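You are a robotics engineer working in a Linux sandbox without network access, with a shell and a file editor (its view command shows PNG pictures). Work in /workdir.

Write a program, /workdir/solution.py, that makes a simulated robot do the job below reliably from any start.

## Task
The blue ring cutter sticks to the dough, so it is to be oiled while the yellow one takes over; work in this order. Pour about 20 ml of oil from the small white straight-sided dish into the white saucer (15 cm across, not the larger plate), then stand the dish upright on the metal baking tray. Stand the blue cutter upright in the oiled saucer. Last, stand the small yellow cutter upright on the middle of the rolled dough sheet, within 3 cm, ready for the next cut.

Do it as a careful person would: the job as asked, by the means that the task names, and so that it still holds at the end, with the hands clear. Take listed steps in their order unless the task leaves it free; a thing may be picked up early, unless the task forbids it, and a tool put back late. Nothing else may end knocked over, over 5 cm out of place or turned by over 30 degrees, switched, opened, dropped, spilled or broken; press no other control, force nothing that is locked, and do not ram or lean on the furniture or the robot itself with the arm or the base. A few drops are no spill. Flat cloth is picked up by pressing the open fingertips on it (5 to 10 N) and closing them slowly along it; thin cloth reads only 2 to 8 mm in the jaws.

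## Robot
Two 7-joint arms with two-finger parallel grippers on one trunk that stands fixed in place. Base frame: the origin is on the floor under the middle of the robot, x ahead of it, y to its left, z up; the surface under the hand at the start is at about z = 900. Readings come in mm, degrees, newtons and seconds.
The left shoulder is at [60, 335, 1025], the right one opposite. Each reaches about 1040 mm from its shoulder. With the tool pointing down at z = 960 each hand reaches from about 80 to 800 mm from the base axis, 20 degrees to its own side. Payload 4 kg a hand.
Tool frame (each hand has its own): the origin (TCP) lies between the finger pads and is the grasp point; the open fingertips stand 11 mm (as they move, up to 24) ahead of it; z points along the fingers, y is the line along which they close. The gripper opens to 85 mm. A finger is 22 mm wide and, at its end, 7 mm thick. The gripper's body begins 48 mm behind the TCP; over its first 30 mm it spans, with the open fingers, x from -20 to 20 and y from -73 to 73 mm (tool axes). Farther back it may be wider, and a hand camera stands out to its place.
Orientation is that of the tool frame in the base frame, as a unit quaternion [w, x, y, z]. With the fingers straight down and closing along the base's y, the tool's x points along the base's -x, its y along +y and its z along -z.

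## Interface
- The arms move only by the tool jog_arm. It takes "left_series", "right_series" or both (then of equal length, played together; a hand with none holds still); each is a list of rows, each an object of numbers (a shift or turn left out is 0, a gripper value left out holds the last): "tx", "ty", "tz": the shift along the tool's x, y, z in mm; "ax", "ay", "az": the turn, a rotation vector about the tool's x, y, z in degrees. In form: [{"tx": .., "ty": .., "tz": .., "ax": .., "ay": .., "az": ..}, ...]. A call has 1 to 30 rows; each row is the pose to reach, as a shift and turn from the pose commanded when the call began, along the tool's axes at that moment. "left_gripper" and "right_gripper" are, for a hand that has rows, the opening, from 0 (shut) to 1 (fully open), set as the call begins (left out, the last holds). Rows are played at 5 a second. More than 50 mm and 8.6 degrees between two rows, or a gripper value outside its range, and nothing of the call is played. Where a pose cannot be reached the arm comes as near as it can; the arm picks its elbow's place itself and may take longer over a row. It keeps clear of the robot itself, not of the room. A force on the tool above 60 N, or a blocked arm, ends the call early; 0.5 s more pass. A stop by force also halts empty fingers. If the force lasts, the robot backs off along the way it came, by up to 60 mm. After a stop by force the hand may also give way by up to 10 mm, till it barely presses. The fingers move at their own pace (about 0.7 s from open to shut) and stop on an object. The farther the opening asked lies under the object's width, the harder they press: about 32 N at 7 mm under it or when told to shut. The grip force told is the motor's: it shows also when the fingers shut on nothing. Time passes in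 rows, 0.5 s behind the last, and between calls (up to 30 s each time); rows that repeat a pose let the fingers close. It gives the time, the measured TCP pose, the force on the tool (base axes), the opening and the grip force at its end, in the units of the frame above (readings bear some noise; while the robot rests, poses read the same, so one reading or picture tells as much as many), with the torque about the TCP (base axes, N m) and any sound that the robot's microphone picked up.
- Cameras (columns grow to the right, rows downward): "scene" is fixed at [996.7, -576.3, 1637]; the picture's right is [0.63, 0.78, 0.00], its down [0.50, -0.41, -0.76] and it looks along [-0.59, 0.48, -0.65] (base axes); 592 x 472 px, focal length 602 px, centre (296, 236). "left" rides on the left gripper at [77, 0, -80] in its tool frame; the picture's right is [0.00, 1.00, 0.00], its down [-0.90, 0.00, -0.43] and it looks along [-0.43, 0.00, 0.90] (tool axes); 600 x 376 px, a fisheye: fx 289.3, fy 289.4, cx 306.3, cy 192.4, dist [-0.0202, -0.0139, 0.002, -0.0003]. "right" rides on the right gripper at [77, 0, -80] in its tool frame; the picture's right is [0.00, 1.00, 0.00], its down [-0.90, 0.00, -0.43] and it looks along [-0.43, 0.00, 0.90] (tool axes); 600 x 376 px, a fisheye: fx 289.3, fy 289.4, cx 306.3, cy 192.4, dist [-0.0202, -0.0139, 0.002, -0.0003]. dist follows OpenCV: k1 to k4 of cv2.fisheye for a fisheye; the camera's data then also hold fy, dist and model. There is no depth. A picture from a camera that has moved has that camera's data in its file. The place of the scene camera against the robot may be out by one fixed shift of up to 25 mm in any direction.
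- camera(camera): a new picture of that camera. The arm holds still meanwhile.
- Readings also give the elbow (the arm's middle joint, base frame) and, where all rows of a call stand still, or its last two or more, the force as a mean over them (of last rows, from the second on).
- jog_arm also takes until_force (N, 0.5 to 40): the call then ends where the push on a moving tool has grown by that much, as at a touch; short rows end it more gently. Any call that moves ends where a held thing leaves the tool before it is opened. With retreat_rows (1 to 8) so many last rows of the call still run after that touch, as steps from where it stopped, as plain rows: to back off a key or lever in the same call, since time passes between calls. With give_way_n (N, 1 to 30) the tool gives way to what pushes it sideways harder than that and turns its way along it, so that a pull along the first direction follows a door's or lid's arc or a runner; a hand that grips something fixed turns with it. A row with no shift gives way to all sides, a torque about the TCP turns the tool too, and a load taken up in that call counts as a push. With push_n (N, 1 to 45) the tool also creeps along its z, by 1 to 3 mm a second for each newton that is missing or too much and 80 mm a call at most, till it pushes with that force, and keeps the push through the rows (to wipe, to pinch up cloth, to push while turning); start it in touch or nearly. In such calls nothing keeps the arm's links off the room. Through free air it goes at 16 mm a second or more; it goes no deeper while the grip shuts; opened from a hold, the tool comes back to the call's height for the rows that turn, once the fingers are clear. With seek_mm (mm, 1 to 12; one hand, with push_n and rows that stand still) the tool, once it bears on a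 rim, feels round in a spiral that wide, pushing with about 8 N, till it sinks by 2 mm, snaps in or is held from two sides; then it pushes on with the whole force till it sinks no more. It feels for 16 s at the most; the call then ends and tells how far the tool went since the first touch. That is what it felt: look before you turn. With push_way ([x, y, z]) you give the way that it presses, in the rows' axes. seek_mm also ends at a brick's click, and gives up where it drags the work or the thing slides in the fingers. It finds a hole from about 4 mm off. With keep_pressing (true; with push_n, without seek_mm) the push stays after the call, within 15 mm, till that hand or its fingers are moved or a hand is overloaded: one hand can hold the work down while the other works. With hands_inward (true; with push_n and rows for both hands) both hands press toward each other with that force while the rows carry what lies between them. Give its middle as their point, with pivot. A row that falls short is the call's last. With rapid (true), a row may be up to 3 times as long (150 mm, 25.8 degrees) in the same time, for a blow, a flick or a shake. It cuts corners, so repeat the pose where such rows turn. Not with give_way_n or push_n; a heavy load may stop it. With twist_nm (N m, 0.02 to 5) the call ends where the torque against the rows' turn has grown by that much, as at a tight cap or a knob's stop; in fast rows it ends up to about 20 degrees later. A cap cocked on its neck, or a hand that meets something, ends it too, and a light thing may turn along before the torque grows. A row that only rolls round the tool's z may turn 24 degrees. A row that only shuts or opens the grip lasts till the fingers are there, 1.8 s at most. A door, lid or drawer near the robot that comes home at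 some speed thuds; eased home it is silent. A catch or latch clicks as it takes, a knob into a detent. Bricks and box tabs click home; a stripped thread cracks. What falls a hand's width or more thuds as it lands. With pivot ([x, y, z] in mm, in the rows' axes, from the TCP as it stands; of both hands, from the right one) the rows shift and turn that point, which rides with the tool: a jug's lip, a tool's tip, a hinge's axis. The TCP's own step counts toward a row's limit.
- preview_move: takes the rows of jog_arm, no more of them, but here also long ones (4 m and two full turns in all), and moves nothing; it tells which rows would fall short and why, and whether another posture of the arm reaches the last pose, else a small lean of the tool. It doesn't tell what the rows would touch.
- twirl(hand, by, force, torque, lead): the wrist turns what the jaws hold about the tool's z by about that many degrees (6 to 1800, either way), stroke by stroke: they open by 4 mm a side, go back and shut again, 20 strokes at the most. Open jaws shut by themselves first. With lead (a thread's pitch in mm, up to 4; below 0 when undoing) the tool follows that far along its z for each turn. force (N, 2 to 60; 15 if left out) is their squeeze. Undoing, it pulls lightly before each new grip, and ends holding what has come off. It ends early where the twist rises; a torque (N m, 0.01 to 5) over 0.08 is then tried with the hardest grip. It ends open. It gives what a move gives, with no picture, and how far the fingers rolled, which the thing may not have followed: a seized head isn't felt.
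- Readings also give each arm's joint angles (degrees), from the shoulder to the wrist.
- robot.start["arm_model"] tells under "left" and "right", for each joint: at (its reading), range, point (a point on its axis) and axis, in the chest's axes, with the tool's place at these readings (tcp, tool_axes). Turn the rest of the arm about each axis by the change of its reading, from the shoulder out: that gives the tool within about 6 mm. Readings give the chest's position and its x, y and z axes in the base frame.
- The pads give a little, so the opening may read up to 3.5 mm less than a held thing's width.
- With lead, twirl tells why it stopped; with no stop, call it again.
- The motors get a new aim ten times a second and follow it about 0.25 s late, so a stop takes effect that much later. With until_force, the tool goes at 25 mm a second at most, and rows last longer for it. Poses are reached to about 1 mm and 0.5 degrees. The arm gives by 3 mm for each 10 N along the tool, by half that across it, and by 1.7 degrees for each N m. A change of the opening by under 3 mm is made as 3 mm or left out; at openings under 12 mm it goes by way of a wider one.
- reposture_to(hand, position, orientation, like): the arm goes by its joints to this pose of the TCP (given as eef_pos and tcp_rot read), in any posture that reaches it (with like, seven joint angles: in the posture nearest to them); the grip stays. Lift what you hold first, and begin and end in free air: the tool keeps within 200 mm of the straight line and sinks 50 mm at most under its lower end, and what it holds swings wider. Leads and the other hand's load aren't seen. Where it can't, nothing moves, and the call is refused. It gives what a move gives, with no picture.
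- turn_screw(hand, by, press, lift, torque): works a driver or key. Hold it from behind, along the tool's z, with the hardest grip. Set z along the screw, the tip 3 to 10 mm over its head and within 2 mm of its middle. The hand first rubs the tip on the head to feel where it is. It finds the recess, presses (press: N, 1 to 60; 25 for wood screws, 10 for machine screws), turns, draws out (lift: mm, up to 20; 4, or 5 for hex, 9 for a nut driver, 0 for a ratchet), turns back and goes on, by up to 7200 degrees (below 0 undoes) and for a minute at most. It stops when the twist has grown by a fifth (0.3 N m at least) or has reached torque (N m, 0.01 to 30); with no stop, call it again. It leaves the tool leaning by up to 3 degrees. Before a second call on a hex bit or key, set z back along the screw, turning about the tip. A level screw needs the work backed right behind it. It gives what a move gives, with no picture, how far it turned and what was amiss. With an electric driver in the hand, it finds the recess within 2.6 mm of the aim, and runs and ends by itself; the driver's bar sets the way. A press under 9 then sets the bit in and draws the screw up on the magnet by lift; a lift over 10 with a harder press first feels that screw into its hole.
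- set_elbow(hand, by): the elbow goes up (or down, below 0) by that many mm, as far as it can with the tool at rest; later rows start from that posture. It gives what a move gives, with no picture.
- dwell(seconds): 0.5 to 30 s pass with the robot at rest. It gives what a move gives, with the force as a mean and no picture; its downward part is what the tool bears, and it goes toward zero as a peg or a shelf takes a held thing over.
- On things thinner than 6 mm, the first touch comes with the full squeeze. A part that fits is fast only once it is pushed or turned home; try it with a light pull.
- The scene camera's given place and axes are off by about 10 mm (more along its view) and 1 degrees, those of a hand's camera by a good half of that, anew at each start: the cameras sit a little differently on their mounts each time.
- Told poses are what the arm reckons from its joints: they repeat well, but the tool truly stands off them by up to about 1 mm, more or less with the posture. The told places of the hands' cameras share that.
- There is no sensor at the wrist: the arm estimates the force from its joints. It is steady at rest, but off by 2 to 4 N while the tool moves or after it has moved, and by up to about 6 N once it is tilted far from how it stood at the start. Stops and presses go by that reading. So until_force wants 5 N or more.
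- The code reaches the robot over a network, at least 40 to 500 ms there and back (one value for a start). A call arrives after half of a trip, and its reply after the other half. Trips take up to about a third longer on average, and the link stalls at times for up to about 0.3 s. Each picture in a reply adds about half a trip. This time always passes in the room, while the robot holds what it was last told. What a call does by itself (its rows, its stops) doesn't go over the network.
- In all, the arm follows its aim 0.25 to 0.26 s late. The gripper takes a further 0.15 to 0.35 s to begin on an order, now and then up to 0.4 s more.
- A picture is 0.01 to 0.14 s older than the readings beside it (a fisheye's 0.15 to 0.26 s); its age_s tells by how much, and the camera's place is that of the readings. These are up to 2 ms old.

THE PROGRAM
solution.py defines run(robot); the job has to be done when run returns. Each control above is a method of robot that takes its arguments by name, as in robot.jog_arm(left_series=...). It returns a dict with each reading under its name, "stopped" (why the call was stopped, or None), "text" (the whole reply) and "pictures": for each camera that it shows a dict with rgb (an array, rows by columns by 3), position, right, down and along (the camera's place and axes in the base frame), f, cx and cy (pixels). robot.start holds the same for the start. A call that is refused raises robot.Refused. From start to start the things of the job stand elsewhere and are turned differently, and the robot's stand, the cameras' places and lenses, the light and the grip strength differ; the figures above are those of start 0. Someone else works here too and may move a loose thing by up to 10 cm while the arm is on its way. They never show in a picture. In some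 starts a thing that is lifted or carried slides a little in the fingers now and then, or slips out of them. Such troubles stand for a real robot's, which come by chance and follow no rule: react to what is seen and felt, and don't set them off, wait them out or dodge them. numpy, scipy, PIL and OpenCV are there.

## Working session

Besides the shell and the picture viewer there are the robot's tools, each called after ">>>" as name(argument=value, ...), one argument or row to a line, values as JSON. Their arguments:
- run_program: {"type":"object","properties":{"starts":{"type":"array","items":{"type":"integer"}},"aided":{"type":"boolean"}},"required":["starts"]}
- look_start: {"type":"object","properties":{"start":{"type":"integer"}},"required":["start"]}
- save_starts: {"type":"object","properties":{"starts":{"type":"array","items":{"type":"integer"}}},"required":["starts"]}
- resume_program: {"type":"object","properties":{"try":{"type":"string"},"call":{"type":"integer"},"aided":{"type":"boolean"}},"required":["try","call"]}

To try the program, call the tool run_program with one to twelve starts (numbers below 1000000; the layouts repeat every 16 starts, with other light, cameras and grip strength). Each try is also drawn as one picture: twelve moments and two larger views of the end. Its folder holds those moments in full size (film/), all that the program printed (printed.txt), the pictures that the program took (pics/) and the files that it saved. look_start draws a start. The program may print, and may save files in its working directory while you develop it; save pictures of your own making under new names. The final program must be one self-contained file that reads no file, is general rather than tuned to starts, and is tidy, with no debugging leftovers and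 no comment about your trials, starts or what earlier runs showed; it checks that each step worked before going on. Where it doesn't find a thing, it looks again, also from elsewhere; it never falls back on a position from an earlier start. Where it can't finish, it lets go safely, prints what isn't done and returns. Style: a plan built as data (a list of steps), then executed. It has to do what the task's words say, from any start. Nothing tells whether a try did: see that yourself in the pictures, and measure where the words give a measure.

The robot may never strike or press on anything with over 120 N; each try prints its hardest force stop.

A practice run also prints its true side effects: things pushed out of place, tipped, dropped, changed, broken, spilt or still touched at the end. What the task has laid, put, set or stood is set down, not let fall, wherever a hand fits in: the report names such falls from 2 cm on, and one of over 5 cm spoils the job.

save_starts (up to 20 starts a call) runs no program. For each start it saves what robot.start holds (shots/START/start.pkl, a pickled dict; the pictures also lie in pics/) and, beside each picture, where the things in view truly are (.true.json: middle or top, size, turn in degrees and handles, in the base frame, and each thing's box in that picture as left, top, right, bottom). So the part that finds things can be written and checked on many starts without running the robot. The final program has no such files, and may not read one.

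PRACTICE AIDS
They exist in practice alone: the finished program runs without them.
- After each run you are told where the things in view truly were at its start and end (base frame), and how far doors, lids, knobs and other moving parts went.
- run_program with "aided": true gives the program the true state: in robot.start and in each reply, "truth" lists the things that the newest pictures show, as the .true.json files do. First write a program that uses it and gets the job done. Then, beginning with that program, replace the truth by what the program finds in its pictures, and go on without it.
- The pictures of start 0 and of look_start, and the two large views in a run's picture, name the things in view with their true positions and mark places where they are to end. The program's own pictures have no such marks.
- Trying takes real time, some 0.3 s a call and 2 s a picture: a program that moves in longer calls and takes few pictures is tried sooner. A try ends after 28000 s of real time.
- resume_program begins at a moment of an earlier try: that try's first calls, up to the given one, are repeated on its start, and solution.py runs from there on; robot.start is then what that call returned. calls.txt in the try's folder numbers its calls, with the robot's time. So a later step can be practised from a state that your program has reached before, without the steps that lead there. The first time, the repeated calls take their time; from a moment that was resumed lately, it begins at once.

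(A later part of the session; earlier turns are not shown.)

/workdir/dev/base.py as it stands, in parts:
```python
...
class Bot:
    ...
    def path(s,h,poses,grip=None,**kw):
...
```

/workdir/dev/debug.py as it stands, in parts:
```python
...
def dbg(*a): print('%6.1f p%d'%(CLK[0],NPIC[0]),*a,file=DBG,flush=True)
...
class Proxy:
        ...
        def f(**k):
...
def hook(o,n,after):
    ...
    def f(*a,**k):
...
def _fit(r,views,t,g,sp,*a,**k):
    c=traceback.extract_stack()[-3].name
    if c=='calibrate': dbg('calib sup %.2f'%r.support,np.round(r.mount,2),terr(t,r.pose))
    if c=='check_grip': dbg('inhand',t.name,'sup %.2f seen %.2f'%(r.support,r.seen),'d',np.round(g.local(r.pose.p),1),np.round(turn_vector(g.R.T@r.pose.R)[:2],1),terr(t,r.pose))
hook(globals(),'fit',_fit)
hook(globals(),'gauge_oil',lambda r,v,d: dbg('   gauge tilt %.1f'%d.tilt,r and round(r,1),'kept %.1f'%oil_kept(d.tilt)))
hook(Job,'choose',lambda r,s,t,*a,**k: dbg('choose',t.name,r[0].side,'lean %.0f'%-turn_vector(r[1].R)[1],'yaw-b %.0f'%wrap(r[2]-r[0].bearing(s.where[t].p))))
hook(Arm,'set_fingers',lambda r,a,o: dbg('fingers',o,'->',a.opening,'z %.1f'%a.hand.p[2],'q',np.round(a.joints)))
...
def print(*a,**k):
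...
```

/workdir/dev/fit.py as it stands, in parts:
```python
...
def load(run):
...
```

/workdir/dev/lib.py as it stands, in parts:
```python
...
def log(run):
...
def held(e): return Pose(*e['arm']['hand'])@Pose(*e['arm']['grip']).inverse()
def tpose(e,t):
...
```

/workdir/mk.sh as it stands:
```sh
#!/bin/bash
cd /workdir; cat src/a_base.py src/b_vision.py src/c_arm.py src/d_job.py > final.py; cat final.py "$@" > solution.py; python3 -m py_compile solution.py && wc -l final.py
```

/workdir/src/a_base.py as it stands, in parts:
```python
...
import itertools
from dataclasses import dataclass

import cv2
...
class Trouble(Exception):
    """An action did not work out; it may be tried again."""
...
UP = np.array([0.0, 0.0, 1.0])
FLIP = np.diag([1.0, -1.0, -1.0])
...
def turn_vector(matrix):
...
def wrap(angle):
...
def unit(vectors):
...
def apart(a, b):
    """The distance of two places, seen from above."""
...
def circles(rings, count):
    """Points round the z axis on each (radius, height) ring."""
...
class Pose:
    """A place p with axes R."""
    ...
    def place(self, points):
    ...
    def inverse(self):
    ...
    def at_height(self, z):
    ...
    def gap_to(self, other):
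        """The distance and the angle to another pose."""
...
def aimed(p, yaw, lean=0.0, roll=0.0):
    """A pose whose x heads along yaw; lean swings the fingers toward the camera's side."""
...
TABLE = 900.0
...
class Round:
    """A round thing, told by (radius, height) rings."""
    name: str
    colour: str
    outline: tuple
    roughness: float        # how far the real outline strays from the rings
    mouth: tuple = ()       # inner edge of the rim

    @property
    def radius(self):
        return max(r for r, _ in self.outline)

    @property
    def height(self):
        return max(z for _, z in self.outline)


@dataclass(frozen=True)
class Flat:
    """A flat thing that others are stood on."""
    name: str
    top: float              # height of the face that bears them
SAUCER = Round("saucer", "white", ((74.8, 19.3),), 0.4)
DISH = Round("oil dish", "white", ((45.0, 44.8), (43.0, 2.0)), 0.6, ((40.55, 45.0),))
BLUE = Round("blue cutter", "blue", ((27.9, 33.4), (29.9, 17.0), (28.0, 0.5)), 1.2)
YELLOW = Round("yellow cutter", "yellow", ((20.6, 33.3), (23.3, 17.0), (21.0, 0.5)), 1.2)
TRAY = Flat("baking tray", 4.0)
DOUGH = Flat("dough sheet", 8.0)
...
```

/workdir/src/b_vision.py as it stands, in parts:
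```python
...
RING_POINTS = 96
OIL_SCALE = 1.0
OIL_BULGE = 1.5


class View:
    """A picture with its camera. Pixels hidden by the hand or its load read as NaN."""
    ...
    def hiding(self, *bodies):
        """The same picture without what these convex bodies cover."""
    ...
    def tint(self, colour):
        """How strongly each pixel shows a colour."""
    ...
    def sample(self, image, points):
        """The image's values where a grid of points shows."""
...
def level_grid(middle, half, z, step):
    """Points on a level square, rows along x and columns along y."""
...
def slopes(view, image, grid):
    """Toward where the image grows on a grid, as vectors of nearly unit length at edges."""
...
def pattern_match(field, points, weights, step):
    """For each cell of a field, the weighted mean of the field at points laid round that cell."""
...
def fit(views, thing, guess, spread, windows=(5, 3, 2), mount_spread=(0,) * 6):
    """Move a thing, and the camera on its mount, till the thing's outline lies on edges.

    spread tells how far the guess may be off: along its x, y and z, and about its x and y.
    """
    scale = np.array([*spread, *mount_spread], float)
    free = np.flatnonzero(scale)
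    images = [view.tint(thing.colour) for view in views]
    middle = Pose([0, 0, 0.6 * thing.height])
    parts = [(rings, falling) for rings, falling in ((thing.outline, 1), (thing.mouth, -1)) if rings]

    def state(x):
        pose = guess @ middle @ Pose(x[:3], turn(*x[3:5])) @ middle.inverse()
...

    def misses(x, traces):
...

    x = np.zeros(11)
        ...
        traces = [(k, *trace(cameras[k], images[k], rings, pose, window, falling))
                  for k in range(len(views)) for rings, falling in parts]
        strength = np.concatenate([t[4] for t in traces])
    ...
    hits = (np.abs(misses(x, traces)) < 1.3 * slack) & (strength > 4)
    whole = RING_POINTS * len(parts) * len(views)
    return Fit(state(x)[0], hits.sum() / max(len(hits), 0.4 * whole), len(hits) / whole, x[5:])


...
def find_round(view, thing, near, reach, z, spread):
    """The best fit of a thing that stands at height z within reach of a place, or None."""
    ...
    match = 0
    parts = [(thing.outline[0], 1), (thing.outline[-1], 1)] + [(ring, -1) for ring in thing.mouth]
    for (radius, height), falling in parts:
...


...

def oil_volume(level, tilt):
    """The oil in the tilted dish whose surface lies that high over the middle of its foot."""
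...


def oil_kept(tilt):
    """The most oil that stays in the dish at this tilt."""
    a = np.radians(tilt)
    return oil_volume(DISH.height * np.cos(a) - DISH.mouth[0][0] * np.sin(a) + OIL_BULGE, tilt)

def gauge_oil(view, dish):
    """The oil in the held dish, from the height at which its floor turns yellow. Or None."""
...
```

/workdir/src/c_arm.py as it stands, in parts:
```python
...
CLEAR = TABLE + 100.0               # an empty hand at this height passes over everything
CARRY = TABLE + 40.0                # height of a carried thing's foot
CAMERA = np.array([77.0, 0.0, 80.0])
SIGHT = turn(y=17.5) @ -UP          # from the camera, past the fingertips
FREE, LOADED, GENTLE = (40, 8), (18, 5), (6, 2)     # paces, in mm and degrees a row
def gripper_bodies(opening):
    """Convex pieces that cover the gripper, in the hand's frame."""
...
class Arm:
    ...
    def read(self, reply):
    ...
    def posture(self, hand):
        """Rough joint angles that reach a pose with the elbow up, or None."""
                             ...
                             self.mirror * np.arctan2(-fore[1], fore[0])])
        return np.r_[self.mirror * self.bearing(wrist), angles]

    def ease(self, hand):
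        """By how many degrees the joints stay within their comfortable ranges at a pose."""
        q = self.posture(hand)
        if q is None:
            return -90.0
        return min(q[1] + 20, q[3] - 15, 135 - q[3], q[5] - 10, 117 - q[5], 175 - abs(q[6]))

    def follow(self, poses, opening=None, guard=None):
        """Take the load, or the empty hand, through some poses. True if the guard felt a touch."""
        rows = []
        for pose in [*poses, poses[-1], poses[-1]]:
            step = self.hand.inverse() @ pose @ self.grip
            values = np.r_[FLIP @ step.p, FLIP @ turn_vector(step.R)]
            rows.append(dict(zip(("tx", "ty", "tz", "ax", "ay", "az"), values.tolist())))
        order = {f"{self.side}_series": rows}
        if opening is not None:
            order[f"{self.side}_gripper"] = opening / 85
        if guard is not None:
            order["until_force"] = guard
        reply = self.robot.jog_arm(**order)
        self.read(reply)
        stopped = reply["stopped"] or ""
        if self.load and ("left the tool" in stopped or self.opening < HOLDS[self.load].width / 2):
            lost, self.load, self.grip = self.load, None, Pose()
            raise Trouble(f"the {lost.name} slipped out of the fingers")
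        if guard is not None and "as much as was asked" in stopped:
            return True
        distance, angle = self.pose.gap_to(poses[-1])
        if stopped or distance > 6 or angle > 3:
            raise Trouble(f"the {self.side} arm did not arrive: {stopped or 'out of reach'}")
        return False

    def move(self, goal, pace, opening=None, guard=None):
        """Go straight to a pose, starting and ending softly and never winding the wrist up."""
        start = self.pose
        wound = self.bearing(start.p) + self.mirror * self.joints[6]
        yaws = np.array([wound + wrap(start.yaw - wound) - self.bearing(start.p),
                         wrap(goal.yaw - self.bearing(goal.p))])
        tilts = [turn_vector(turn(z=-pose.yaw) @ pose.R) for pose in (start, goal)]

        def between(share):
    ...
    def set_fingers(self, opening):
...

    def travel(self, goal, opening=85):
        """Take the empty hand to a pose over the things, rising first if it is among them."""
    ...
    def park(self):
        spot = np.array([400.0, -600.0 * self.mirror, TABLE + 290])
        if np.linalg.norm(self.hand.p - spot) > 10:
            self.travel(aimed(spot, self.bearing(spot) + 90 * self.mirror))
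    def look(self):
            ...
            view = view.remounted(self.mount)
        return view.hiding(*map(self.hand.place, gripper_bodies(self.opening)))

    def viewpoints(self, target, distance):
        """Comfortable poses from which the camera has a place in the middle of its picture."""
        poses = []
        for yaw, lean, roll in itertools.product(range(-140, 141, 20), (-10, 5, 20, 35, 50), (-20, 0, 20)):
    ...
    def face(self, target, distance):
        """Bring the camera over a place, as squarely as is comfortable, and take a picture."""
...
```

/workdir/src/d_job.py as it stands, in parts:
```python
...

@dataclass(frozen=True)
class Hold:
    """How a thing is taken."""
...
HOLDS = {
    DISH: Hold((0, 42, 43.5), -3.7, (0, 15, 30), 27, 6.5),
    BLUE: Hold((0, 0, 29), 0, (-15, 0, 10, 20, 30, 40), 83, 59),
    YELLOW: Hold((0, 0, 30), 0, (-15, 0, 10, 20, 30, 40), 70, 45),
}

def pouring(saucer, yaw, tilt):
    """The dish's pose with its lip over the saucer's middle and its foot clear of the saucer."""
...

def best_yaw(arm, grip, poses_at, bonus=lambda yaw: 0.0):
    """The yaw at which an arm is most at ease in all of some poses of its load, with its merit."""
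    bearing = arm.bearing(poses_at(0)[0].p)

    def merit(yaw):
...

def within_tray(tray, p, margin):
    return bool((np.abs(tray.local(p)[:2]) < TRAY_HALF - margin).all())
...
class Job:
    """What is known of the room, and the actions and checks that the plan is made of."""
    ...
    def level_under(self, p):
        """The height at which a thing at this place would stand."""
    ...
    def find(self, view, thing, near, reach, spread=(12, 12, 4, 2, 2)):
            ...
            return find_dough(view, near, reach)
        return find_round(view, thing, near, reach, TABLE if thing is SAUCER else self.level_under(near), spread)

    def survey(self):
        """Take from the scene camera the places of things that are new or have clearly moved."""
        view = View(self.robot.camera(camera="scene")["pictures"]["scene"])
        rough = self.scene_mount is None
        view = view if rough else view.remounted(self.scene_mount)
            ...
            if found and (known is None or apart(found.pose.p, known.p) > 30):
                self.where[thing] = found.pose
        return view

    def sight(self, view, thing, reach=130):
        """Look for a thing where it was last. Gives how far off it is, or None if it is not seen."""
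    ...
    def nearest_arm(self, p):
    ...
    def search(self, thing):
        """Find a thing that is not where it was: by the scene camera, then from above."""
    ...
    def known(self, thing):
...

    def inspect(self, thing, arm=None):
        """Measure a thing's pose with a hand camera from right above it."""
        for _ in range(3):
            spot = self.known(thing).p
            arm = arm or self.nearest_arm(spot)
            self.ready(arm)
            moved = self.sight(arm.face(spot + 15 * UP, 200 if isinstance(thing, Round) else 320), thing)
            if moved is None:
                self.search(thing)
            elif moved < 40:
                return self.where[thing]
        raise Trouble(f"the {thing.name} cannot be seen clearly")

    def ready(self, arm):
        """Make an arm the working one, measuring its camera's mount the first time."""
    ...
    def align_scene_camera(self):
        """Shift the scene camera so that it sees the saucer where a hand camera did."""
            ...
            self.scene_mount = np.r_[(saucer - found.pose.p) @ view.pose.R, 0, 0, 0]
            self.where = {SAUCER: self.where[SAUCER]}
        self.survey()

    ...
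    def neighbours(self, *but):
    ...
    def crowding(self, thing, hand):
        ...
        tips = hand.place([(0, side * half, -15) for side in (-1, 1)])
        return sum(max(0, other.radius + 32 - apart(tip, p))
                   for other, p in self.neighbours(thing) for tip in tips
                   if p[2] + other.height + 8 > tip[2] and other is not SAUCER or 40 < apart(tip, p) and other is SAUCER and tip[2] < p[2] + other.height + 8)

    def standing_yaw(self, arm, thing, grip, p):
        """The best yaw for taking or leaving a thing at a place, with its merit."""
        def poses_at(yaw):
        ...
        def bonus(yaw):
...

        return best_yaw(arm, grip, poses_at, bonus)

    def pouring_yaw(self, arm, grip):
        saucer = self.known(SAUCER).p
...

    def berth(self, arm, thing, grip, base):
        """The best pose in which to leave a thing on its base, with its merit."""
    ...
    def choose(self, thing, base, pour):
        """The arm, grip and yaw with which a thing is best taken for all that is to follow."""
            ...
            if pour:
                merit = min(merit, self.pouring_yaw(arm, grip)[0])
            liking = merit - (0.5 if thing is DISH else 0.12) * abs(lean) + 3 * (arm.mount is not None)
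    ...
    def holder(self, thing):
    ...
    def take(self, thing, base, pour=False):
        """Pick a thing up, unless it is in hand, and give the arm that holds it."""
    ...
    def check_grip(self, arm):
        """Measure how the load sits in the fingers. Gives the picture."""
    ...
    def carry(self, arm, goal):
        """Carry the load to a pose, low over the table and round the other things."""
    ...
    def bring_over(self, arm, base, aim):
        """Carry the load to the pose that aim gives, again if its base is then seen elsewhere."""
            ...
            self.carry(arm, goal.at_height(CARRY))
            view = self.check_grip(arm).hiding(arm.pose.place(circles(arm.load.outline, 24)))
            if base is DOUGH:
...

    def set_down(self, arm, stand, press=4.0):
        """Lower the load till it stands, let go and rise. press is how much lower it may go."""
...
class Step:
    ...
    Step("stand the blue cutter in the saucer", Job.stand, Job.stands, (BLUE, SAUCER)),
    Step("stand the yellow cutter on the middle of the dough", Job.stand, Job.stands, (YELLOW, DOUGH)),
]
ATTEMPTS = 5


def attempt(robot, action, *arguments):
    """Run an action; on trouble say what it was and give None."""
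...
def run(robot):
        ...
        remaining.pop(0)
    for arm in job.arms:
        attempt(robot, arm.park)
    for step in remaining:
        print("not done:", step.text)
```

```bash
cd /workdir; python3 - <<'E'
def sub(p,*pairs):
    s=open(p).read()
    for a,b in pairs:
        if isinstance(a,tuple):
            i=s.index(a[0]); j=s.index(a[1],i) if a[1] else len(s); s=s[:i]+b+s[j:]
        else:
            assert s.count(a)==1,(a,s.count(a)); s=s.replace(a,b)
    open(p,'w').write(s)
import inspect
open('/workdir/dev/sub.py','w').write('''def sub(p,*pairs):
    p='/workdir/'+p; s=open(p).read()
    for a,b in pairs:
        if isinstance(a,tuple):
            i=s.index(a[0]); j=s.index(a[1],i) if a[1] else len(s); s=s[:i]+b+s[j:]
        else:
            assert s.count(a)==1,(a,s.count(a)); s=s.replace(a,b)
    open(p,'w').write(s)
''')
sub('src/a_base.py',
("from dataclasses import dataclass\n","from dataclasses import dataclass, replace\n"),
("    mouth: tuple = ()       # inner edge of the rim\n","    hollow: tuple = ()      # rings inside of which it is darker\n    stands_out: bool = True  # whether its outline shows against the ground\n"),
("""        return max(z for _, z in self.outline)
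""","""        return max(z for _, z in self.outline)

    @property
    def edges(self):
        \"\"\"Sets of rings, each with 1 if the colour fades outward across it, -1 if inward.\"\"\"
        return [(self.outline, 1)] * self.stands_out + [((ring,), -1) for ring in self.hollow]
"""),
("""BLUE = Round(""","""DISH_ON_METAL = replace(DISH, hollow=(*DISH.hollow, (38.1, 9.0)), stands_out=False)
BLUE = Round("""))
sub('src/b_vision.py',
("OIL_SCALE = 1.0\nOIL_BULGE = 1.5\n",""),
("""    parts = [(rings, falling) for rings, falling in ((thing.outline, 1), (thing.mouth, -1)) if rings]
""",""),
("for k in range(len(views)) for rings, falling in parts]","for k in range(len(views)) for rings, falling in thing.edges]"),
("RING_POINTS * len(parts) * len(views)","RING_POINTS * len(thing.edges) * len(views)"),
(("    parts = [(thing.outline[0], 1)","    peaks = "),"""    for rings, falling in thing.edges:
        for radius, height in (rings[0], rings[-1]):
            grid = level_grid(near, reach + thing.radius, z + height, step)
            ring = circles([(radius, 0)], 180)[0]
            inward = -falling * unit(ring)[:, :2] / min(len(rings), 2) ** -1
            match += pattern_match(slopes(view, image, grid), ring, inward, step)
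"""),
("DISH.mouth[0][0]","DISH.hollow[0][0]"),
("def oil_volume(level, tilt):","""# ----------------------------------------------------------------------------------- oil

OIL_SCALE = 1.15                    # the dish holds more than a plain cylinder of its bore
OIL_BULGE = 1.5                     # how high oil stands over the lip before it runs
SAUCER_SLOPE = (30.0, 74.8), (7.5, 18.5)                # radii of the saucer's bowl, its heights
POOL_VOLUME = (38.0, 41.0, 44.0, 47.0, 55.0), (9.0, 14.0, 20.0, 26.0, 46.0)   # radii, volumes


def oil_volume(level, tilt):"""),
)
sub('src/b_vision.py',("/ min(len(rings), 2) ** -1","* min(len(rings), 2)"))
open('src/b_vision.py','a').write('''

def gauge_pool(view, saucer):
    """The oil in the saucer, from the radius of its pool. None unless that is a clean circle."""
    radii = np.arange(30, 60, 0.25)
    rings = circles([(r, np.interp(r, *SAUCER_SLOPE)) for r in radii], 72)
    white = np.log(view.sample(view.tint("white"), rings + [*saucer[:2], TABLE]) + 10)
    rise = np.nan_to_num(gaussian_filter1d(white, 2, axis=0, order=1)) * (radii > 36.5)[:, None]
    clear = rise.max(0) > 0.03
    edge = radii[rise.argmax(0)][clear]
    if len(edge) < 25:
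        return None
    terms = np.c_[np.ones(len(edge)), unit(rings[0, clear, :2])]
    circle = np.array([np.median(edge), 0, 0])
    for slack in (3, 2, 1, 0.5, 0.5):
        weighted = terms.T / (1 + ((edge - terms @ circle) / slack) ** 2) ** 2
        circle = np.linalg.solve(weighted @ terms + np.diag([0, 0.3, 0.3]), weighted @ edge)
    if circle[0] < POOL_VOLUME[0][0] or (np.abs(edge - terms @ circle) < 0.6).mean() < 0.75:
        return None
    return float(np.interp(circle[0], *POOL_VOLUME))
''')
sub('src/c_arm.py',
("""        return np.r_[self.mirror * self.bearing(wrist), angles]
""","""        return np.r_[self.mirror * self.bearing(wrist), angles]
"""),
(("    def ease(self, hand):","    def move(self, goal"),'''    def ease(self, hand):
        """By how many degrees the joints stay clear of their ends and the wrist of the robot."""
        q = self.posture(hand)
        if q is None:
            return -90.0
        wrist = hand.place(self.HAND * UP)
        room = min(apart(wrist, column) for column in (POLE, self.shoulder * [1, -1, 1]))
        return min(q[1] + 20, q[3] - 15, 135 - q[3], q[5] - 10, 117 - q[5], 175 - abs(q[6]),
                   (room - 180) / 3)

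    def series(self, poses):
        """The rows that take the load, or the empty hand, through some poses."""
        steps = [self.hand.inverse() @ pose @ self.grip for pose in poses]
        rows = [np.r_[FLIP @ step.p, FLIP @ turn_vector(step.R)].tolist() for step in steps]
        return {f"{self.side}_series": [dict(zip(("tx", "ty", "tz", "ax", "ay", "az"), row)) for row in rows]}

    def reaches(self, poses):
        return "fall short" not in self.robot.preview_move(**self.series(poses))["text"]

    def holds(self):
        return self.load is not None and self.opening > HOLDS[self.load].width / 2

    def follow(self, poses, opening=None, guard=None):
        """Go through some poses. True if the guard, a force, ended the move at a touch."""
        order = self.series([*poses, poses[-1], poses[-1]])
        if opening is not None:
            order[f"{self.side}_gripper"] = opening / 85
        if guard is not None:
            order["until_force"] = guard
        reply = self.robot.jog_arm(**order)
        self.read(reply)
        stopped = reply["stopped"] or ""
        if self.load and ("left the tool" in stopped or not self.holds()):
            raise Trouble(f"the {self.load.name} slipped in the fingers")
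        if guard is not None and "as much as was asked" in stopped:
            return True
        distance, angle = self.pose.gap_to(poses[-1])
        if stopped or distance > 6 or angle > 3:
            raise Trouble(f"the {self.side} arm did not arrive: {stopped or 'out of reach'}")
        return False

'''),
("CAMERA = np.array([77.0","POLE = np.array([-50.0, 0.0])       # the post between the shoulders\nCAMERA = np.array([77.0"),
("""    def travel(self, goal""",'''    def let_go(self):
        """Open the fingers and rise clear of what they held."""
        opening = HOLDS[self.load].opening
        self.load, self.grip = None, Pose()
        self.set_fingers(opening)
        self.move(self.hand.at_height(CLEAR + 5), LOADED)

    def travel(self, goal'''),
("        if np.linalg.norm(self.hand.p - spot) > 10:","        if not self.load and np.linalg.norm(self.hand.p - spot) > 10:"),
("""        return view.hiding(*map(self.hand.place, gripper_bodies(self.opening)))
""","""        return view.hiding(*map(self.hand.place, gripper_bodies(self.opening)))

    def past_load(self, view):
        return view.hiding(self.pose.place(circles(self.load.outline, 24)))
"""))

sub('src/d_job.py',
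(("def best_yaw(","def within_tray"),'''def ranked_yaws(arm, grip, poses_at, bonus):
    """(ease, yaw) pairs for a load that is to take some poses at one yaw, the best first."""
    bearing = arm.bearing(poses_at(0)[0].p)
    options = [(min(25, *(arm.ease(pose @ grip) for pose in poses_at(yaw))), yaw)
               for yaw in bearing + np.arange(-150, 151, 10)]
    return sorted(options, key=lambda option: (option[0] < 0, -option[0] - bonus(option[1])))


'''),
("""        return find_round(view, thing, near, reach, TABLE if thing is SAUCER else self.level_under(near), spread)
""","""        level = TABLE if thing is SAUCER else self.level_under(near)
        looks = [DISH_ON_METAL, DISH] if thing is DISH and level == TABLE + TRAY.top else [thing]
        return next(filter(None, (find_round(view, look, near, reach, level, spread) for look in looks)), None)
"""),
("""    def survey(self):
        \"\"\"Take from the scene camera the places of things that are new or have clearly moved.\"\"\"
        view = View(self.robot.camera(camera="scene")["pictures"]["scene"])
""","""    def scene(self):
        return View(self.robot.camera(camera="scene")["pictures"]["scene"])

    def survey(self, view=None):
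        \"\"\"Take from the scene camera the places of things that are new or have clearly moved.\"\"\"
        view = view or self.scene()
"""),
("""                self.where[thing] = found.pose
        return view
""","""                self.where[thing] = found.pose
"""),
("""        view = View(self.robot.camera(camera="scene")["pictures"]["scene"])
        saucer = self.where[SAUCER].p""","""        view = self.scene()
        saucer = self.where[SAUCER].p"""),
("""            self.where = {SAUCER: self.where[SAUCER]}
        self.survey()""","""            self.where = {SAUCER: self.where[SAUCER]}
        self.survey(view)"""),
(("    def inspect(self, thing","    def ready(self"),'''    def inspect(self, thing, arm=None):
        """Measure a thing's pose with a hand camera from right above it. Gives the picture."""
        for _ in range(3):
            arm = arm or self.nearest_arm(self.known(thing).p)
            self.ready(arm)
            view = arm.face(self.known(thing).p + 15 * UP, 200 if isinstance(thing, Round) else 300)
            moved = self.sight(view, thing)
            if moved is None:
                self.search(thing)
            elif moved < 40:
                return view
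        raise Trouble(f"the {thing.name} cannot be seen clearly")

'''),
(("        return sum(max(0, other.radius + 32","    def standing_yaw"),'''        return sum(max(0, other.radius + 32 - apart(tip, p))
                   for other, p in self.neighbours(thing) if apart(hand.p, p) > other.radius
                   for tip in tips if tip[2] < p[2] + other.height + 8)

'''),
("with its merit.\"\"\"\n        def poses_at","with the arm's ease.\"\"\"\n        def poses_at"),
("        return best_yaw(arm, grip, poses_at, bonus)","        return ranked_yaws(arm, grip, poses_at, bonus)[0]"),
(("    def pouring_yaw(","    def berth("),'''    def pouring_way(self, yaw):
        return [pouring(self.known(SAUCER).p, yaw, tilt) for tilt in (0, 30, 55, STEEPEST)]

    def pouring_yaws(self, arm, grip):
        return ranked_yaws(arm, grip, self.pouring_way, lambda yaw: -0.02 * abs(wrap(yaw - arm.pose.yaw)))

'''),
("self.pouring_yaw(arm, grip)[0])","self.pouring_yaws(arm, grip)[0][0])"),
("def pouring(saucer, yaw, tilt):","STEEPEST = 82.0             # the dish is never tilted farther\n\n\ndef pouring(saucer, yaw, tilt):"),
("view = self.check_grip(arm).hiding(arm.pose.place(circles(arm.load.outline, 24)))","view = arm.past_load(self.check_grip(arm))"),
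(("    def set_down(","@dataclass(frozen=True)\nclass Step"),'''    def set_down(self, arm, stand):
        """Lower the load till it stands and let go. On dough it is not pressed at all."""
        level = stand.p[2]
        soft = level == TABLE + DOUGH.top
        arm.move(stand.at_height(level + 14), GENTLE)
        self.check_grip(arm)
        if not arm.move(stand.at_height(level + 4), (2.5, 2), guard=6):
            arm.move(stand.at_height(level if soft else level - 4), (1, 1), guard=5)
        self.where[arm.load] = stand
        arm.let_go()

    def put_back(self, arm):
        """Stand the load where it was taken."""
        if arm.load is DISH and arm.pose.tilt > 15:
            self.tilt_dish(arm, arm.pose.yaw, 0, 3)
        arm.move(aimed(arm.pose.p, arm.pose.yaw).at_height(CARRY), GENTLE)
        self.carry(arm, self.taken_from.at_height(CARRY))
        self.set_down(arm, self.taken_from)

    def recover(self):
        """After trouble: empty the hands and get them clear."""
        for arm in self.arms:
            if arm.load:
                arm.read(self.robot.dwell(seconds=0.5))
                if arm.holds():
                    self.put_back(arm)
                else:
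                    self.where[arm.load] = Pose([*arm.pose.p[:2], self.level_under(arm.pose.p)])
                    arm.let_go()
            if arm.hand.p[2] < CLEAR - 5:
                arm.move(arm.hand.at_height(CLEAR + 5), LOADED)

    def withdraw(self):
        """Stand anything still held on what lies under it, and move both hands away."""
        for arm in self.arms:
            if arm.holds():
                self.set_down(arm, aimed([*arm.pose.p[:2], self.level_under(arm.pose.p)], arm.pose.yaw))
            arm.park()

    # pouring

    def tilt_dish(self, arm, yaw, tilt, rate, wait=0.0):
        """Turn the dish about its lip at so many degrees a row, then wait."""
        start = arm.pose.tilt
        tilts = np.linspace(start, tilt, int(abs(tilt - start) / rate) + 2)[1:]
        poses = [pouring(self.where[SAUCER].p, yaw, a) for a in tilts]
        for k in range(0, len(poses), 28):
            arm.follow(poses[k:k + 28])
        if wait:
            self.robot.dwell(seconds=wait)

    def oil_in_dish(self, arm, yaw):
        """Gauge the oil at several tilts short of pouring, keeping an eye on the saucer."""
        readings = []
        for tilt in range(22, 58, 7):
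            if readings and oil_kept(tilt) < 1.2 * np.median(readings):
                break
            self.tilt_dish(arm, yaw, tilt, 2.5, 1.0)
            view = self.check_grip(arm)
            readings += filter(None, [gauge_oil(view, arm.pose)])
        if not readings:
            raise Trouble("the oil in the dish cannot be seen")
        moved = self.sight(arm.past_load(view), SAUCER)
        if moved is None or moved > 12:
            raise Trouble("the saucer is no longer under the dish")
        return float(np.median(readings))

    def oil_in_saucer(self, arm):
        """Gauge the pool once it has come to rest. None if it does not show."""
        last = None
        for _ in range(4):
            pool = gauge_pool(arm.past_load(self.check_grip(arm)), self.where[SAUCER].p)
            if pool and last and abs(pool - last) < 0.8:
                return pool
            last = pool
            self.robot.dwell(seconds=1.5)
        return None

    # the plan's actions and their checks

    def look_round(self):
        for arm in self.arms:
            arm.park()
        self.survey()
        self.ready(self.choose(DISH, TRAY, pour=True)[0])
        self.align_scene_camera()

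    def pour(self, amount):
        """Pour in helpings, each sized by what the pool in the saucer still lacks."""
        arm = self.take(DISH, TRAY, pour=True)

        def aim():
            for ease, yaw in self.pouring_yaws(arm, arm.grip)[:8]:
                if arm.reaches(self.pouring_way(yaw)):
                    return ease, pouring(self.where[SAUCER].p, yaw, 0)
            raise Trouble(f"the {arm.side} arm cannot tilt the dish over the saucer")

        yaw = self.bring_over(arm, SAUCER, aim).yaw
        in_dish = self.oil_in_dish(arm, yaw)
        if self.oil_at_first is None:
            self.oil_at_first = in_dish
        else:
            self.oil_poured = self.oil_in_saucer(arm) or max(self.oil_at_first - in_dish, 0)
        for _ in range(4):
            lacking = amount - self.oil_poured
            if lacking < 1 or in_dish <= oil_kept(STEEPEST):
                break
            rest = max(in_dish - min(lacking, 0.75 * amount), oil_kept(STEEPEST))
            tilt = brentq(lambda a: oil_kept(a) - rest, 1, 90)
            onset = brentq(lambda a: oil_kept(a) - in_dish, 1, 90)
            self.tilt_dish(arm, yaw, onset - 4, 2.5)
            self.tilt_dish(arm, yaw, tilt, 0.8, 3.0)
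            self.tilt_dish(arm, yaw, min(tilt - 12, 46), 2.5, 1.5)
            self.oil_poured = self.oil_in_saucer(arm) or self.oil_poured + in_dish - rest
            in_dish = rest
        self.tilt_dish(arm, yaw, 0, 3)

    def poured(self, amount):
        print(f"the saucer holds {self.oil_poured:.1f} ml of oil")
        return self.oil_poured > 0.85 * amount

    def stand(self, thing, base):
        if base is DOUGH and not self.holder(thing):
            self.inspect(DOUGH)
        arm = self.take(thing, base)
        self.set_down(arm, self.bring_over(arm, base, lambda: self.berth(arm, thing, arm.grip, base)))

    def is_placed(self, thing, base):
        """Whether a thing was last seen upright in its place."""
        pose, below = self.known(thing), self.known(base)
        if base is TRAY:
            return pose.tilt < 6 and within_tray(below, pose.p, thing.radius + 15)
        return pose.tilt < 6 and apart(pose.p, below.p) < (15 if base is DOUGH else 8)

    def stands(self, thing, base):
        arm = min(self.arms, key=lambda arm: apart(arm.hand.p, self.where[thing].p))
        if self.sight(self.inspect(base, arm), thing, 60) is None:
            self.inspect(thing, arm)
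        pose = self.where[thing]
        print(f"the {thing.name} stands {apart(pose.p, self.where[base].p):.0f} mm from the"
              f" {base.name}'s middle, tilted by {pose.tilt:.0f} degrees")
        return self.is_placed(thing, base)

    def look_over(self, *placings):
        """With the hands away, see that nothing has been moved since; put it right if it has."""
        self.withdraw()
        self.survey()
        for thing, base in placings:
            if not self.is_placed(thing, base) and not self.stands(thing, base):
                self.stand(thing, base)
                if not self.stands(thing, base):
                    raise Trouble(f"the {thing.name} is not in its place")


'''),
("""Job.stands, (YELLOW, DOUGH)),
""","""Job.stands, (YELLOW, DOUGH)),
    Step("see that all stands in its place", Job.look_over,
         arguments=((DISH, TRAY), (BLUE, SAUCER), (YELLOW, DOUGH))),
"""),
("""    for arm in job.arms:
        attempt(robot, arm.park)
    for step""","""    attempt(robot, job.withdraw)
    for step"""),
)
sub('dev/debug.py',("hook(Job,'choose'","hook(globals(),'gauge_pool',lambda r,v,d: dbg('   pool',r and round(r,1),r and 'r %.2f'%np.interp(r,*POOL_VOLUME[::-1])))\nhook(Job,'tilt_dish',lambda r,s,a,y,t,rate,*w: rate<1 and dbg('   poured at %.1f'%a.pose.tilt))\nhook(Arm,'reaches',lambda r,a,p: r or dbg('   preview short'))\nhook(Job,'choose'"),
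("    if c=='check_grip'","    if c=='check_grip'"))
E
./mk.sh dev/debug.py; cat > /tmp/a.py <<'E'
import sys,time; sys.path.insert(0,'/workdir/dev')
from lib import *
for run in ('012_start0','012_start3','012_start5','012_start10'):
    L=log(run); out=[]
    for n,e in L.items():
        if 'tilt_dish' in e['stack'] and held(e).tilt>35:
            v=view(e).hiding(held(e).place(circles(DISH.outline,24))); p=gauge_pool(v,e['where']['saucer'][0]); out.append((round(held(e).tilt),p and round(p,1)))
    print(run,out[:12])
    k=0
    for n,e in L.items():
        if e['arm'] and not e['arm']['load'] and 'oil dish' in e['truth'] and e['truth']['oil dish']['centre'][2]>925 and k<9:
            t=tpose(e,DISH); v=view(e)
            if not np.isfinite(v.sample(v.rgb,t.p[None,None]+30*UP)).all(): continue
            k+=1; f=find_round(v,DISH_ON_METAL,t.p+[20,10,0],130,904,(12,12,4,2,2))
            print('   ',n,e['stack'][-2:],f and '%s sup %.2f tilt %.1f'%(np.round(f.pose.p-t.p,1),f.support,f.pose.tilt))
E
python3 /tmp/a.py
```

```text
1219 final.py
012_start0 [(36, None), (42, None), (60, None), (65, 29.5), (68, 23.4), (56, 23.9), (48, 23.9), (40, 24.0)]
    29 ['inspect', 'face'] [-1.8  0.1  2.5] sup 0.95 tilt 0.2
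    30 ['inspect', 'face'] [-1.8 -0.   1.5] sup 0.98 tilt 0.2
    32 ['search', 'face'] [-1.6  0.3  2. ] sup 0.96 tilt 0.0
    33 ['search', 'face'] [-1.8  0.3  2.2] sup 0.97 tilt 0.2
    36 ['search', 'face'] [-1.  1. -0.] sup 0.97 tilt 1.3
    38 ['inspect', 'face'] [-1.7 -0.2  1.7] sup 0.96 tilt 0.3
    40 ['search', 'face'] [-1.6  0.3  1.8] sup 0.93 tilt 0.2
    41 ['search', 'face'] [-1.8  0.3  2.3] sup 0.97 tilt 0.2
    44 ['search', 'face'] [-1.   0.8 -0.3] sup 0.97 tilt 1.8
012_start3 [(36, None), (42, None), (60, 19.0), (65, 22.6), (68, 24.9), (57, 24.5), (49, 24.5), (41, 24.5)]
    29 ['inspect', 'face'] [-2.4 -2.6 -1. ] sup 0.92 tilt 2.5
    30 ['inspect', 'face'] [-1.8 -1.   0.6] sup 0.98 tilt 0.6
    32 ['search', 'face'] [ 4.8 -0.1  4.7] sup 0.99 tilt 0.6
    33 ['search', 'face'] [5.1 0.1 4.6] sup 0.98 tilt 0.5
    35 ['search', 'face'] [-6.3  1.2 -3.5] sup 0.68 tilt 1.5
    36 ['search', 'face'] [ 5.1 -1.9  2.1] sup 0.79 tilt 1.0
    37 ['inspect', 'face'] [-1.5 -1.3  0.4] sup 0.99 tilt 0.8
    39 ['search', 'face'] [5.1 0.1 4.5] sup 0.98 tilt 0.5
    40 ['search', 'face'] [4.8 0.  5. ] sup 0.99 tilt 0.4
012_start5 [(36, None), (42, None), (63, None), (67, 30.8), (70, 25.6), (58, 25.6), (50, 25.6), (42, 25.8)]
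    29 ['inspect', 'face'] [ 0.1 -2.4  2.2] sup 1.00 tilt 0.3
    30 ['inspect', 'face'] [ 0.1 -1.9  1.1] sup 0.99 tilt 0.4
    32 ['search', 'face'] [ 0.1 -2.2  2. ] sup 0.99 tilt 0.4
    33 ['search', 'face'] [ 0.2 -2.2  2.1] sup 1.00 tilt 0.3
    36 ['search', 'face'] [ 0.  -2.3  1.9] sup 0.98 tilt 0.5
    37 ['search', 'face'] [-0.8 -3.7 -0.1] sup 0.70 tilt 0.8
    41 ['stand', 'take'] [ 0.3 -1.7  0.4] sup 0.78 tilt 0.4
    42 ['stand', 'take'] [-0.2 -1.6  0.3] sup 0.70 tilt 0.4
    47 ['inspect', 'face'] [-0.4 -2.2  2.3] sup 0.97 tilt 0.3
012_start10 [(36, None), (42, None), (36, 14.1), (42, 14.1), (48, 14.1), (36, 14.1), (42, 14.1), (36, 14.0), (42, 14.3), (36, 13.9), (42, 14.2), (48, 14.2)]
    80 ['inspect', 'face'] [ 2.1 -1.  -0.6] sup 0.82 tilt 0.1
    81 ['inspect', 'face'] [ 1.5 -1.4  0.5] sup 0.99 tilt 0.6
    83 ['search', 'face'] [ 1.9 -1.3  0.2] sup 0.95 tilt 0.4
    84 ['search', 'face'] [ 1.8 -1.5 -0.1] sup 0.93 tilt 0.5
    87 ['search', 'face'] [ 2.3 -0.6 -0.7] sup 0.97 tilt 1.6
    88 ['search', 'face'] None
    89 ['inspect', 'face'] [ 1.2 -1.4  0.6] sup 0.98 tilt 0.6
    91 ['search', 'face'] [ 1.9 -1.2 -0.3] sup 0.92 tilt 0.6
    92 ['search', 'face'] [ 1.9 -1.6  1.2] sup 0.98 tilt 0.5
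```

```bash
cd /workdir; ls -l --time-style=full-iso runs/012*/{solution.py,debug.txt,film.png} runs/013*/{solution.py,debug.txt,film.png} | awk '{print $7,$9}'
```

```text
21:59:39.950279269 runs/012_start0/debug.txt
00:00:00.000000000 runs/012_start0/film.png
21:38:04.020419903 runs/012_start0/solution.py
22:18:29.858884914 runs/012_start10/debug.txt
00:00:00.000000000 runs/012_start10/film.png
21:38:01.813613895 runs/012_start10/solution.py
22:14:44.606307240 runs/012_start3/debug.txt
00:00:00.000000000 runs/012_start3/film.png
21:38:03.965930029 runs/012_start3/solution.py
21:59:29.646278950 runs/012_start5/debug.txt
00:00:00.000000000 runs/012_start5/film.png
21:38:02.159776376 runs/012_start5/solution.py
22:40:06.739612212 runs/013_start0/debug.txt
00:00:00.000000000 runs/013_start0/film.png
22:33:55.225790887 runs/013_start0/solution.py
22:40:36.491274295 runs/013_start7/debug.txt
00:00:00.000000000 runs/013_start7/film.png
22:33:55.899661515 runs/013_start7/solution.py
```

>>> run_program(
  starts=[7,10,1,8],
  aided=true,
)

```text
start 7: the program ran to its end; ended at 520 s after 270 calls; force stops 0; side effects: none; picture: runs/014_start7/film.png
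truly, at the start (base frame, mm): oil dish middle [459.0, 12.0, 923.0], turned 89.0 degrees; saucer middle [457.0, -142.0, 910.0], turned 91.0 degrees; baking tray middle [405.0, 270.0, 909.0], turned -90.0 degrees; round dough cutter middle [652.0, -132.0, 925.0], turned -83.0 degrees; small dough cutter middle [473.0, -291.0, 917.0], turned -109.0 degrees; dough sheet middle [739.0, -166.0, 904.0]; dough scrap middle [602.0, -245.0, 904.0]; dough round middle [634.0, -264.0, 905.0]; dough round middle [624.0, -204.0, 906.0]; rolling pin middle [780.0, 290.0, 928.0], turned 2.0 degrees
truly, at the end (base frame, mm): oil dish middle [365.0, 268.0, 927.0], turned 154.0 degrees; saucer middle [457.0, -142.0, 910.0], turned 91.0 degrees; baking tray middle [405.0, 270.0, 909.0], turned -90.0 degrees; round dough cutter middle [457.0, -145.0, 923.0], turned -84.0 degrees; small dough cutter middle [473.0, -291.0, 917.0], turned -109.0 degrees; dough sheet middle [739.0, -166.0, 904.0]; dough scrap middle [602.0, -245.0, 904.0]; dough round middle [624.0, -204.0, 906.0]; dough round middle [634.0, -264.0, 905.0]; silicone baking mat middle [800.0, -150.0, 900.0], its own corners [[549.0, 200.0, 900.0], [548.0, -500.0, 900.0], [1051.0, -500.0, 900.0], [1052.0, 200.0, 900.0]], 99% lying open
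the saucer holds 20.1 ml of oil
the oil dish stands 41 mm from the baking tray's middle, tilted by 1 degrees
the blue cutter cannot be seen clearly
the blue cutter cannot be seen clearly
the blue cutter cannot be seen clearly
the blue cutter cannot be seen clearly
ABORTED (practice limit)

start 10: the program ran to its end; ended at 326 s after 165 calls; force stops 0; side effects: none; picture: runs/014_start10/film.png
truly, at the start (base frame, mm): oil dish middle [337.0, 34.0, 923.0], turned -5.0 degrees; saucer middle [330.0, -272.0, 910.0], turned 176.0 degrees; baking tray middle [405.0, 320.0, 909.0], turned -90.0 degrees; round dough cutter middle [652.0, -82.0, 925.0], turned -83.0 degrees; small dough cutter middle [465.0, -286.0, 917.0], turned 134.0 degrees; dough sheet middle [739.0, -116.0, 904.0]; dough scrap middle [602.0, -195.0, 904.0]
truly, at the end (base frame, mm): oil dish middle [374.0, 271.0, 927.0], turned 90.0 degrees; saucer middle [330.0, -272.0, 910.0], turned 176.0 degrees; baking tray middle [405.0, 320.0, 909.0], turned -90.0 degrees; round dough cutter middle [329.0, -271.0, 923.0], turned 179.0 degrees; small dough cutter middle [731.0, -120.0, 925.0], turned 3.0 degrees; dough sheet middle [739.0, -116.0, 904.0]; dough round middle [624.0, -154.0, 906.0]; silicone baking mat middle [800.0, -100.0, 900.0], its own corners [[549.0, 250.0, 900.0], [548.0, -450.0, 900.0], [1051.0, -450.0, 900.0], [1052.0, 250.0, 900.0]], 99% lying open; dough round middle [634.0, -214.0, 905.0]; dough scrap middle [602.0, -195.0, 904.0]; artificial mandarin plant middle [919.0, -368.0, 1019.0], turned -40.0 degrees
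truly, parts that move: top left chest drawer slides from 0 (shut) to 475 (open) mm: 0 at the start, 0 to 0 on the way, 0 at the end; left table cupboard door turns from 0 (shut) to 108 (open) degrees: 0 at the start, 0 to 0 on the way, 0 at the end; right table cupboard door turns from 0 (shut) to 108 (open) degrees: 0 at the start, 0 to 0 on the way, 0 at the end
the saucer holds 19.2 ml of oil
the oil dish stands 56 mm from the baking tray's middle, tilted by 2 degrees
the blue cutter cannot be seen clearly
the blue cutter stands 2 mm from the saucer's middle, tilted by 0 degrees
the yellow cutter is not between the fingers
the right arm did not arrive: out of reach
the right arm did not arrive: out of reach
ABORTED (practice limit)

start 1: the program ran to its end; ended at 508 s after 230 calls; force stops 0; side effects: none; picture: runs/014_start1/film.png
truly, at the start (base frame, mm): oil dish middle [451.0, 51.0, 923.0], turned -109.0 degrees; saucer middle [527.0, -96.0, 910.0], turned -91.0 degrees; baking tray middle [505.0, 320.0, 909.0], turned -90.0 degrees; round dough cutter middle [752.0, -82.0, 925.0], turned -83.0 degrees; small dough cutter middle [588.0, -433.0, 917.0], turned -120.0 degrees; dough sheet middle [839.0, -116.0, 904.0]
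truly, at the end (base frame, mm): oil dish middle [470.0, 230.0, 927.0], turned -20.0 degrees; saucer middle [527.0, -96.0, 910.0], turned -91.0 degrees; baking tray middle [505.0, 320.0, 909.0], turned -90.0 degrees; round dough cutter middle [527.0, -99.0, 923.0], turned -66.0 degrees; small dough cutter middle [588.0, -433.0, 917.0], turned -120.0 degrees; dough sheet middle [839.0, -116.0, 904.0]; dough scrap middle [702.0, -195.0, 904.0]; dough round middle [724.0, -154.0, 906.0]; dough round middle [734.0, -214.0, 905.0]
truly, parts that move: left table cupboard door turns from 0 (shut) to 108 (open) degrees: 0 at the start, 0 to 0 on the way, 0 at the end; top left chest drawer slides from 0 (shut) to 475 (open) mm: 0 at the start, 0 to 0 on the way, 0 at the end
the saucer holds 20.7 ml of oil
the oil dish stands 90 mm from the baking tray's middle, tilted by 0 degrees
the blue cutter cannot be seen clearly
the blue cutter cannot be seen clearly
the blue cutter cannot be seen clearly
the blue cutter cannot be seen clearly
ABORTED (practice limit)

start 8: the program ran to its end; ended at 252 s after 128 calls; force stops 0; side effects: none; picture: runs/014_start8/film.png
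truly, at the start (base frame, mm): oil dish middle [480.0, -23.0, 923.0], turned 65.0 degrees; saucer middle [431.0, -249.0, 910.0], turned 134.0 degrees; baking tray middle [411.0, 271.0, 909.0], turned 89.0 degrees; round dough cutter middle [702.0, -182.0, 925.0], turned -83.0 degrees; small dough cutter middle [497.0, -608.0, 917.0], turned -56.0 degrees; dough sheet middle [789.0, -216.0, 904.0]; dough scrap middle [652.0, -295.0, 904.0]; dough round middle [684.0, -314.0, 905.0]; dough round middle [674.0, -254.0, 906.0]
truly, at the end (base frame, mm): oil dish middle [386.0, 268.0, 927.0], turned 140.0 degrees; saucer middle [431.0, -249.0, 910.0], turned 134.0 degrees; baking tray middle [411.0, 271.0, 909.0], turned 89.0 degrees; round dough cutter middle [431.0, -250.0, 923.0], turned -64.0 degrees; small dough cutter middle [778.0, -221.0, 924.0], turned -75.0 degrees; dough sheet middle [789.0, -216.0, 905.0]; large dough cutter middle [660.0, -800.0, 917.0], turned -40.0 degrees
truly, parts that move: left table cupboard door turns from 0 (shut) to 108 (open) degrees: 0 at the start, 0 to 0 on the way, 0 at the end
the saucer holds 20.2 ml of oil
the oil dish stands 24 mm from the baking tray's middle, tilted by 0 degrees
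the blue cutter stands 1 mm from the saucer's middle, tilted by 0 degrees
the yellow cutter stands 3 mm from the dough sheet's middle, tilted by 0 degrees
```

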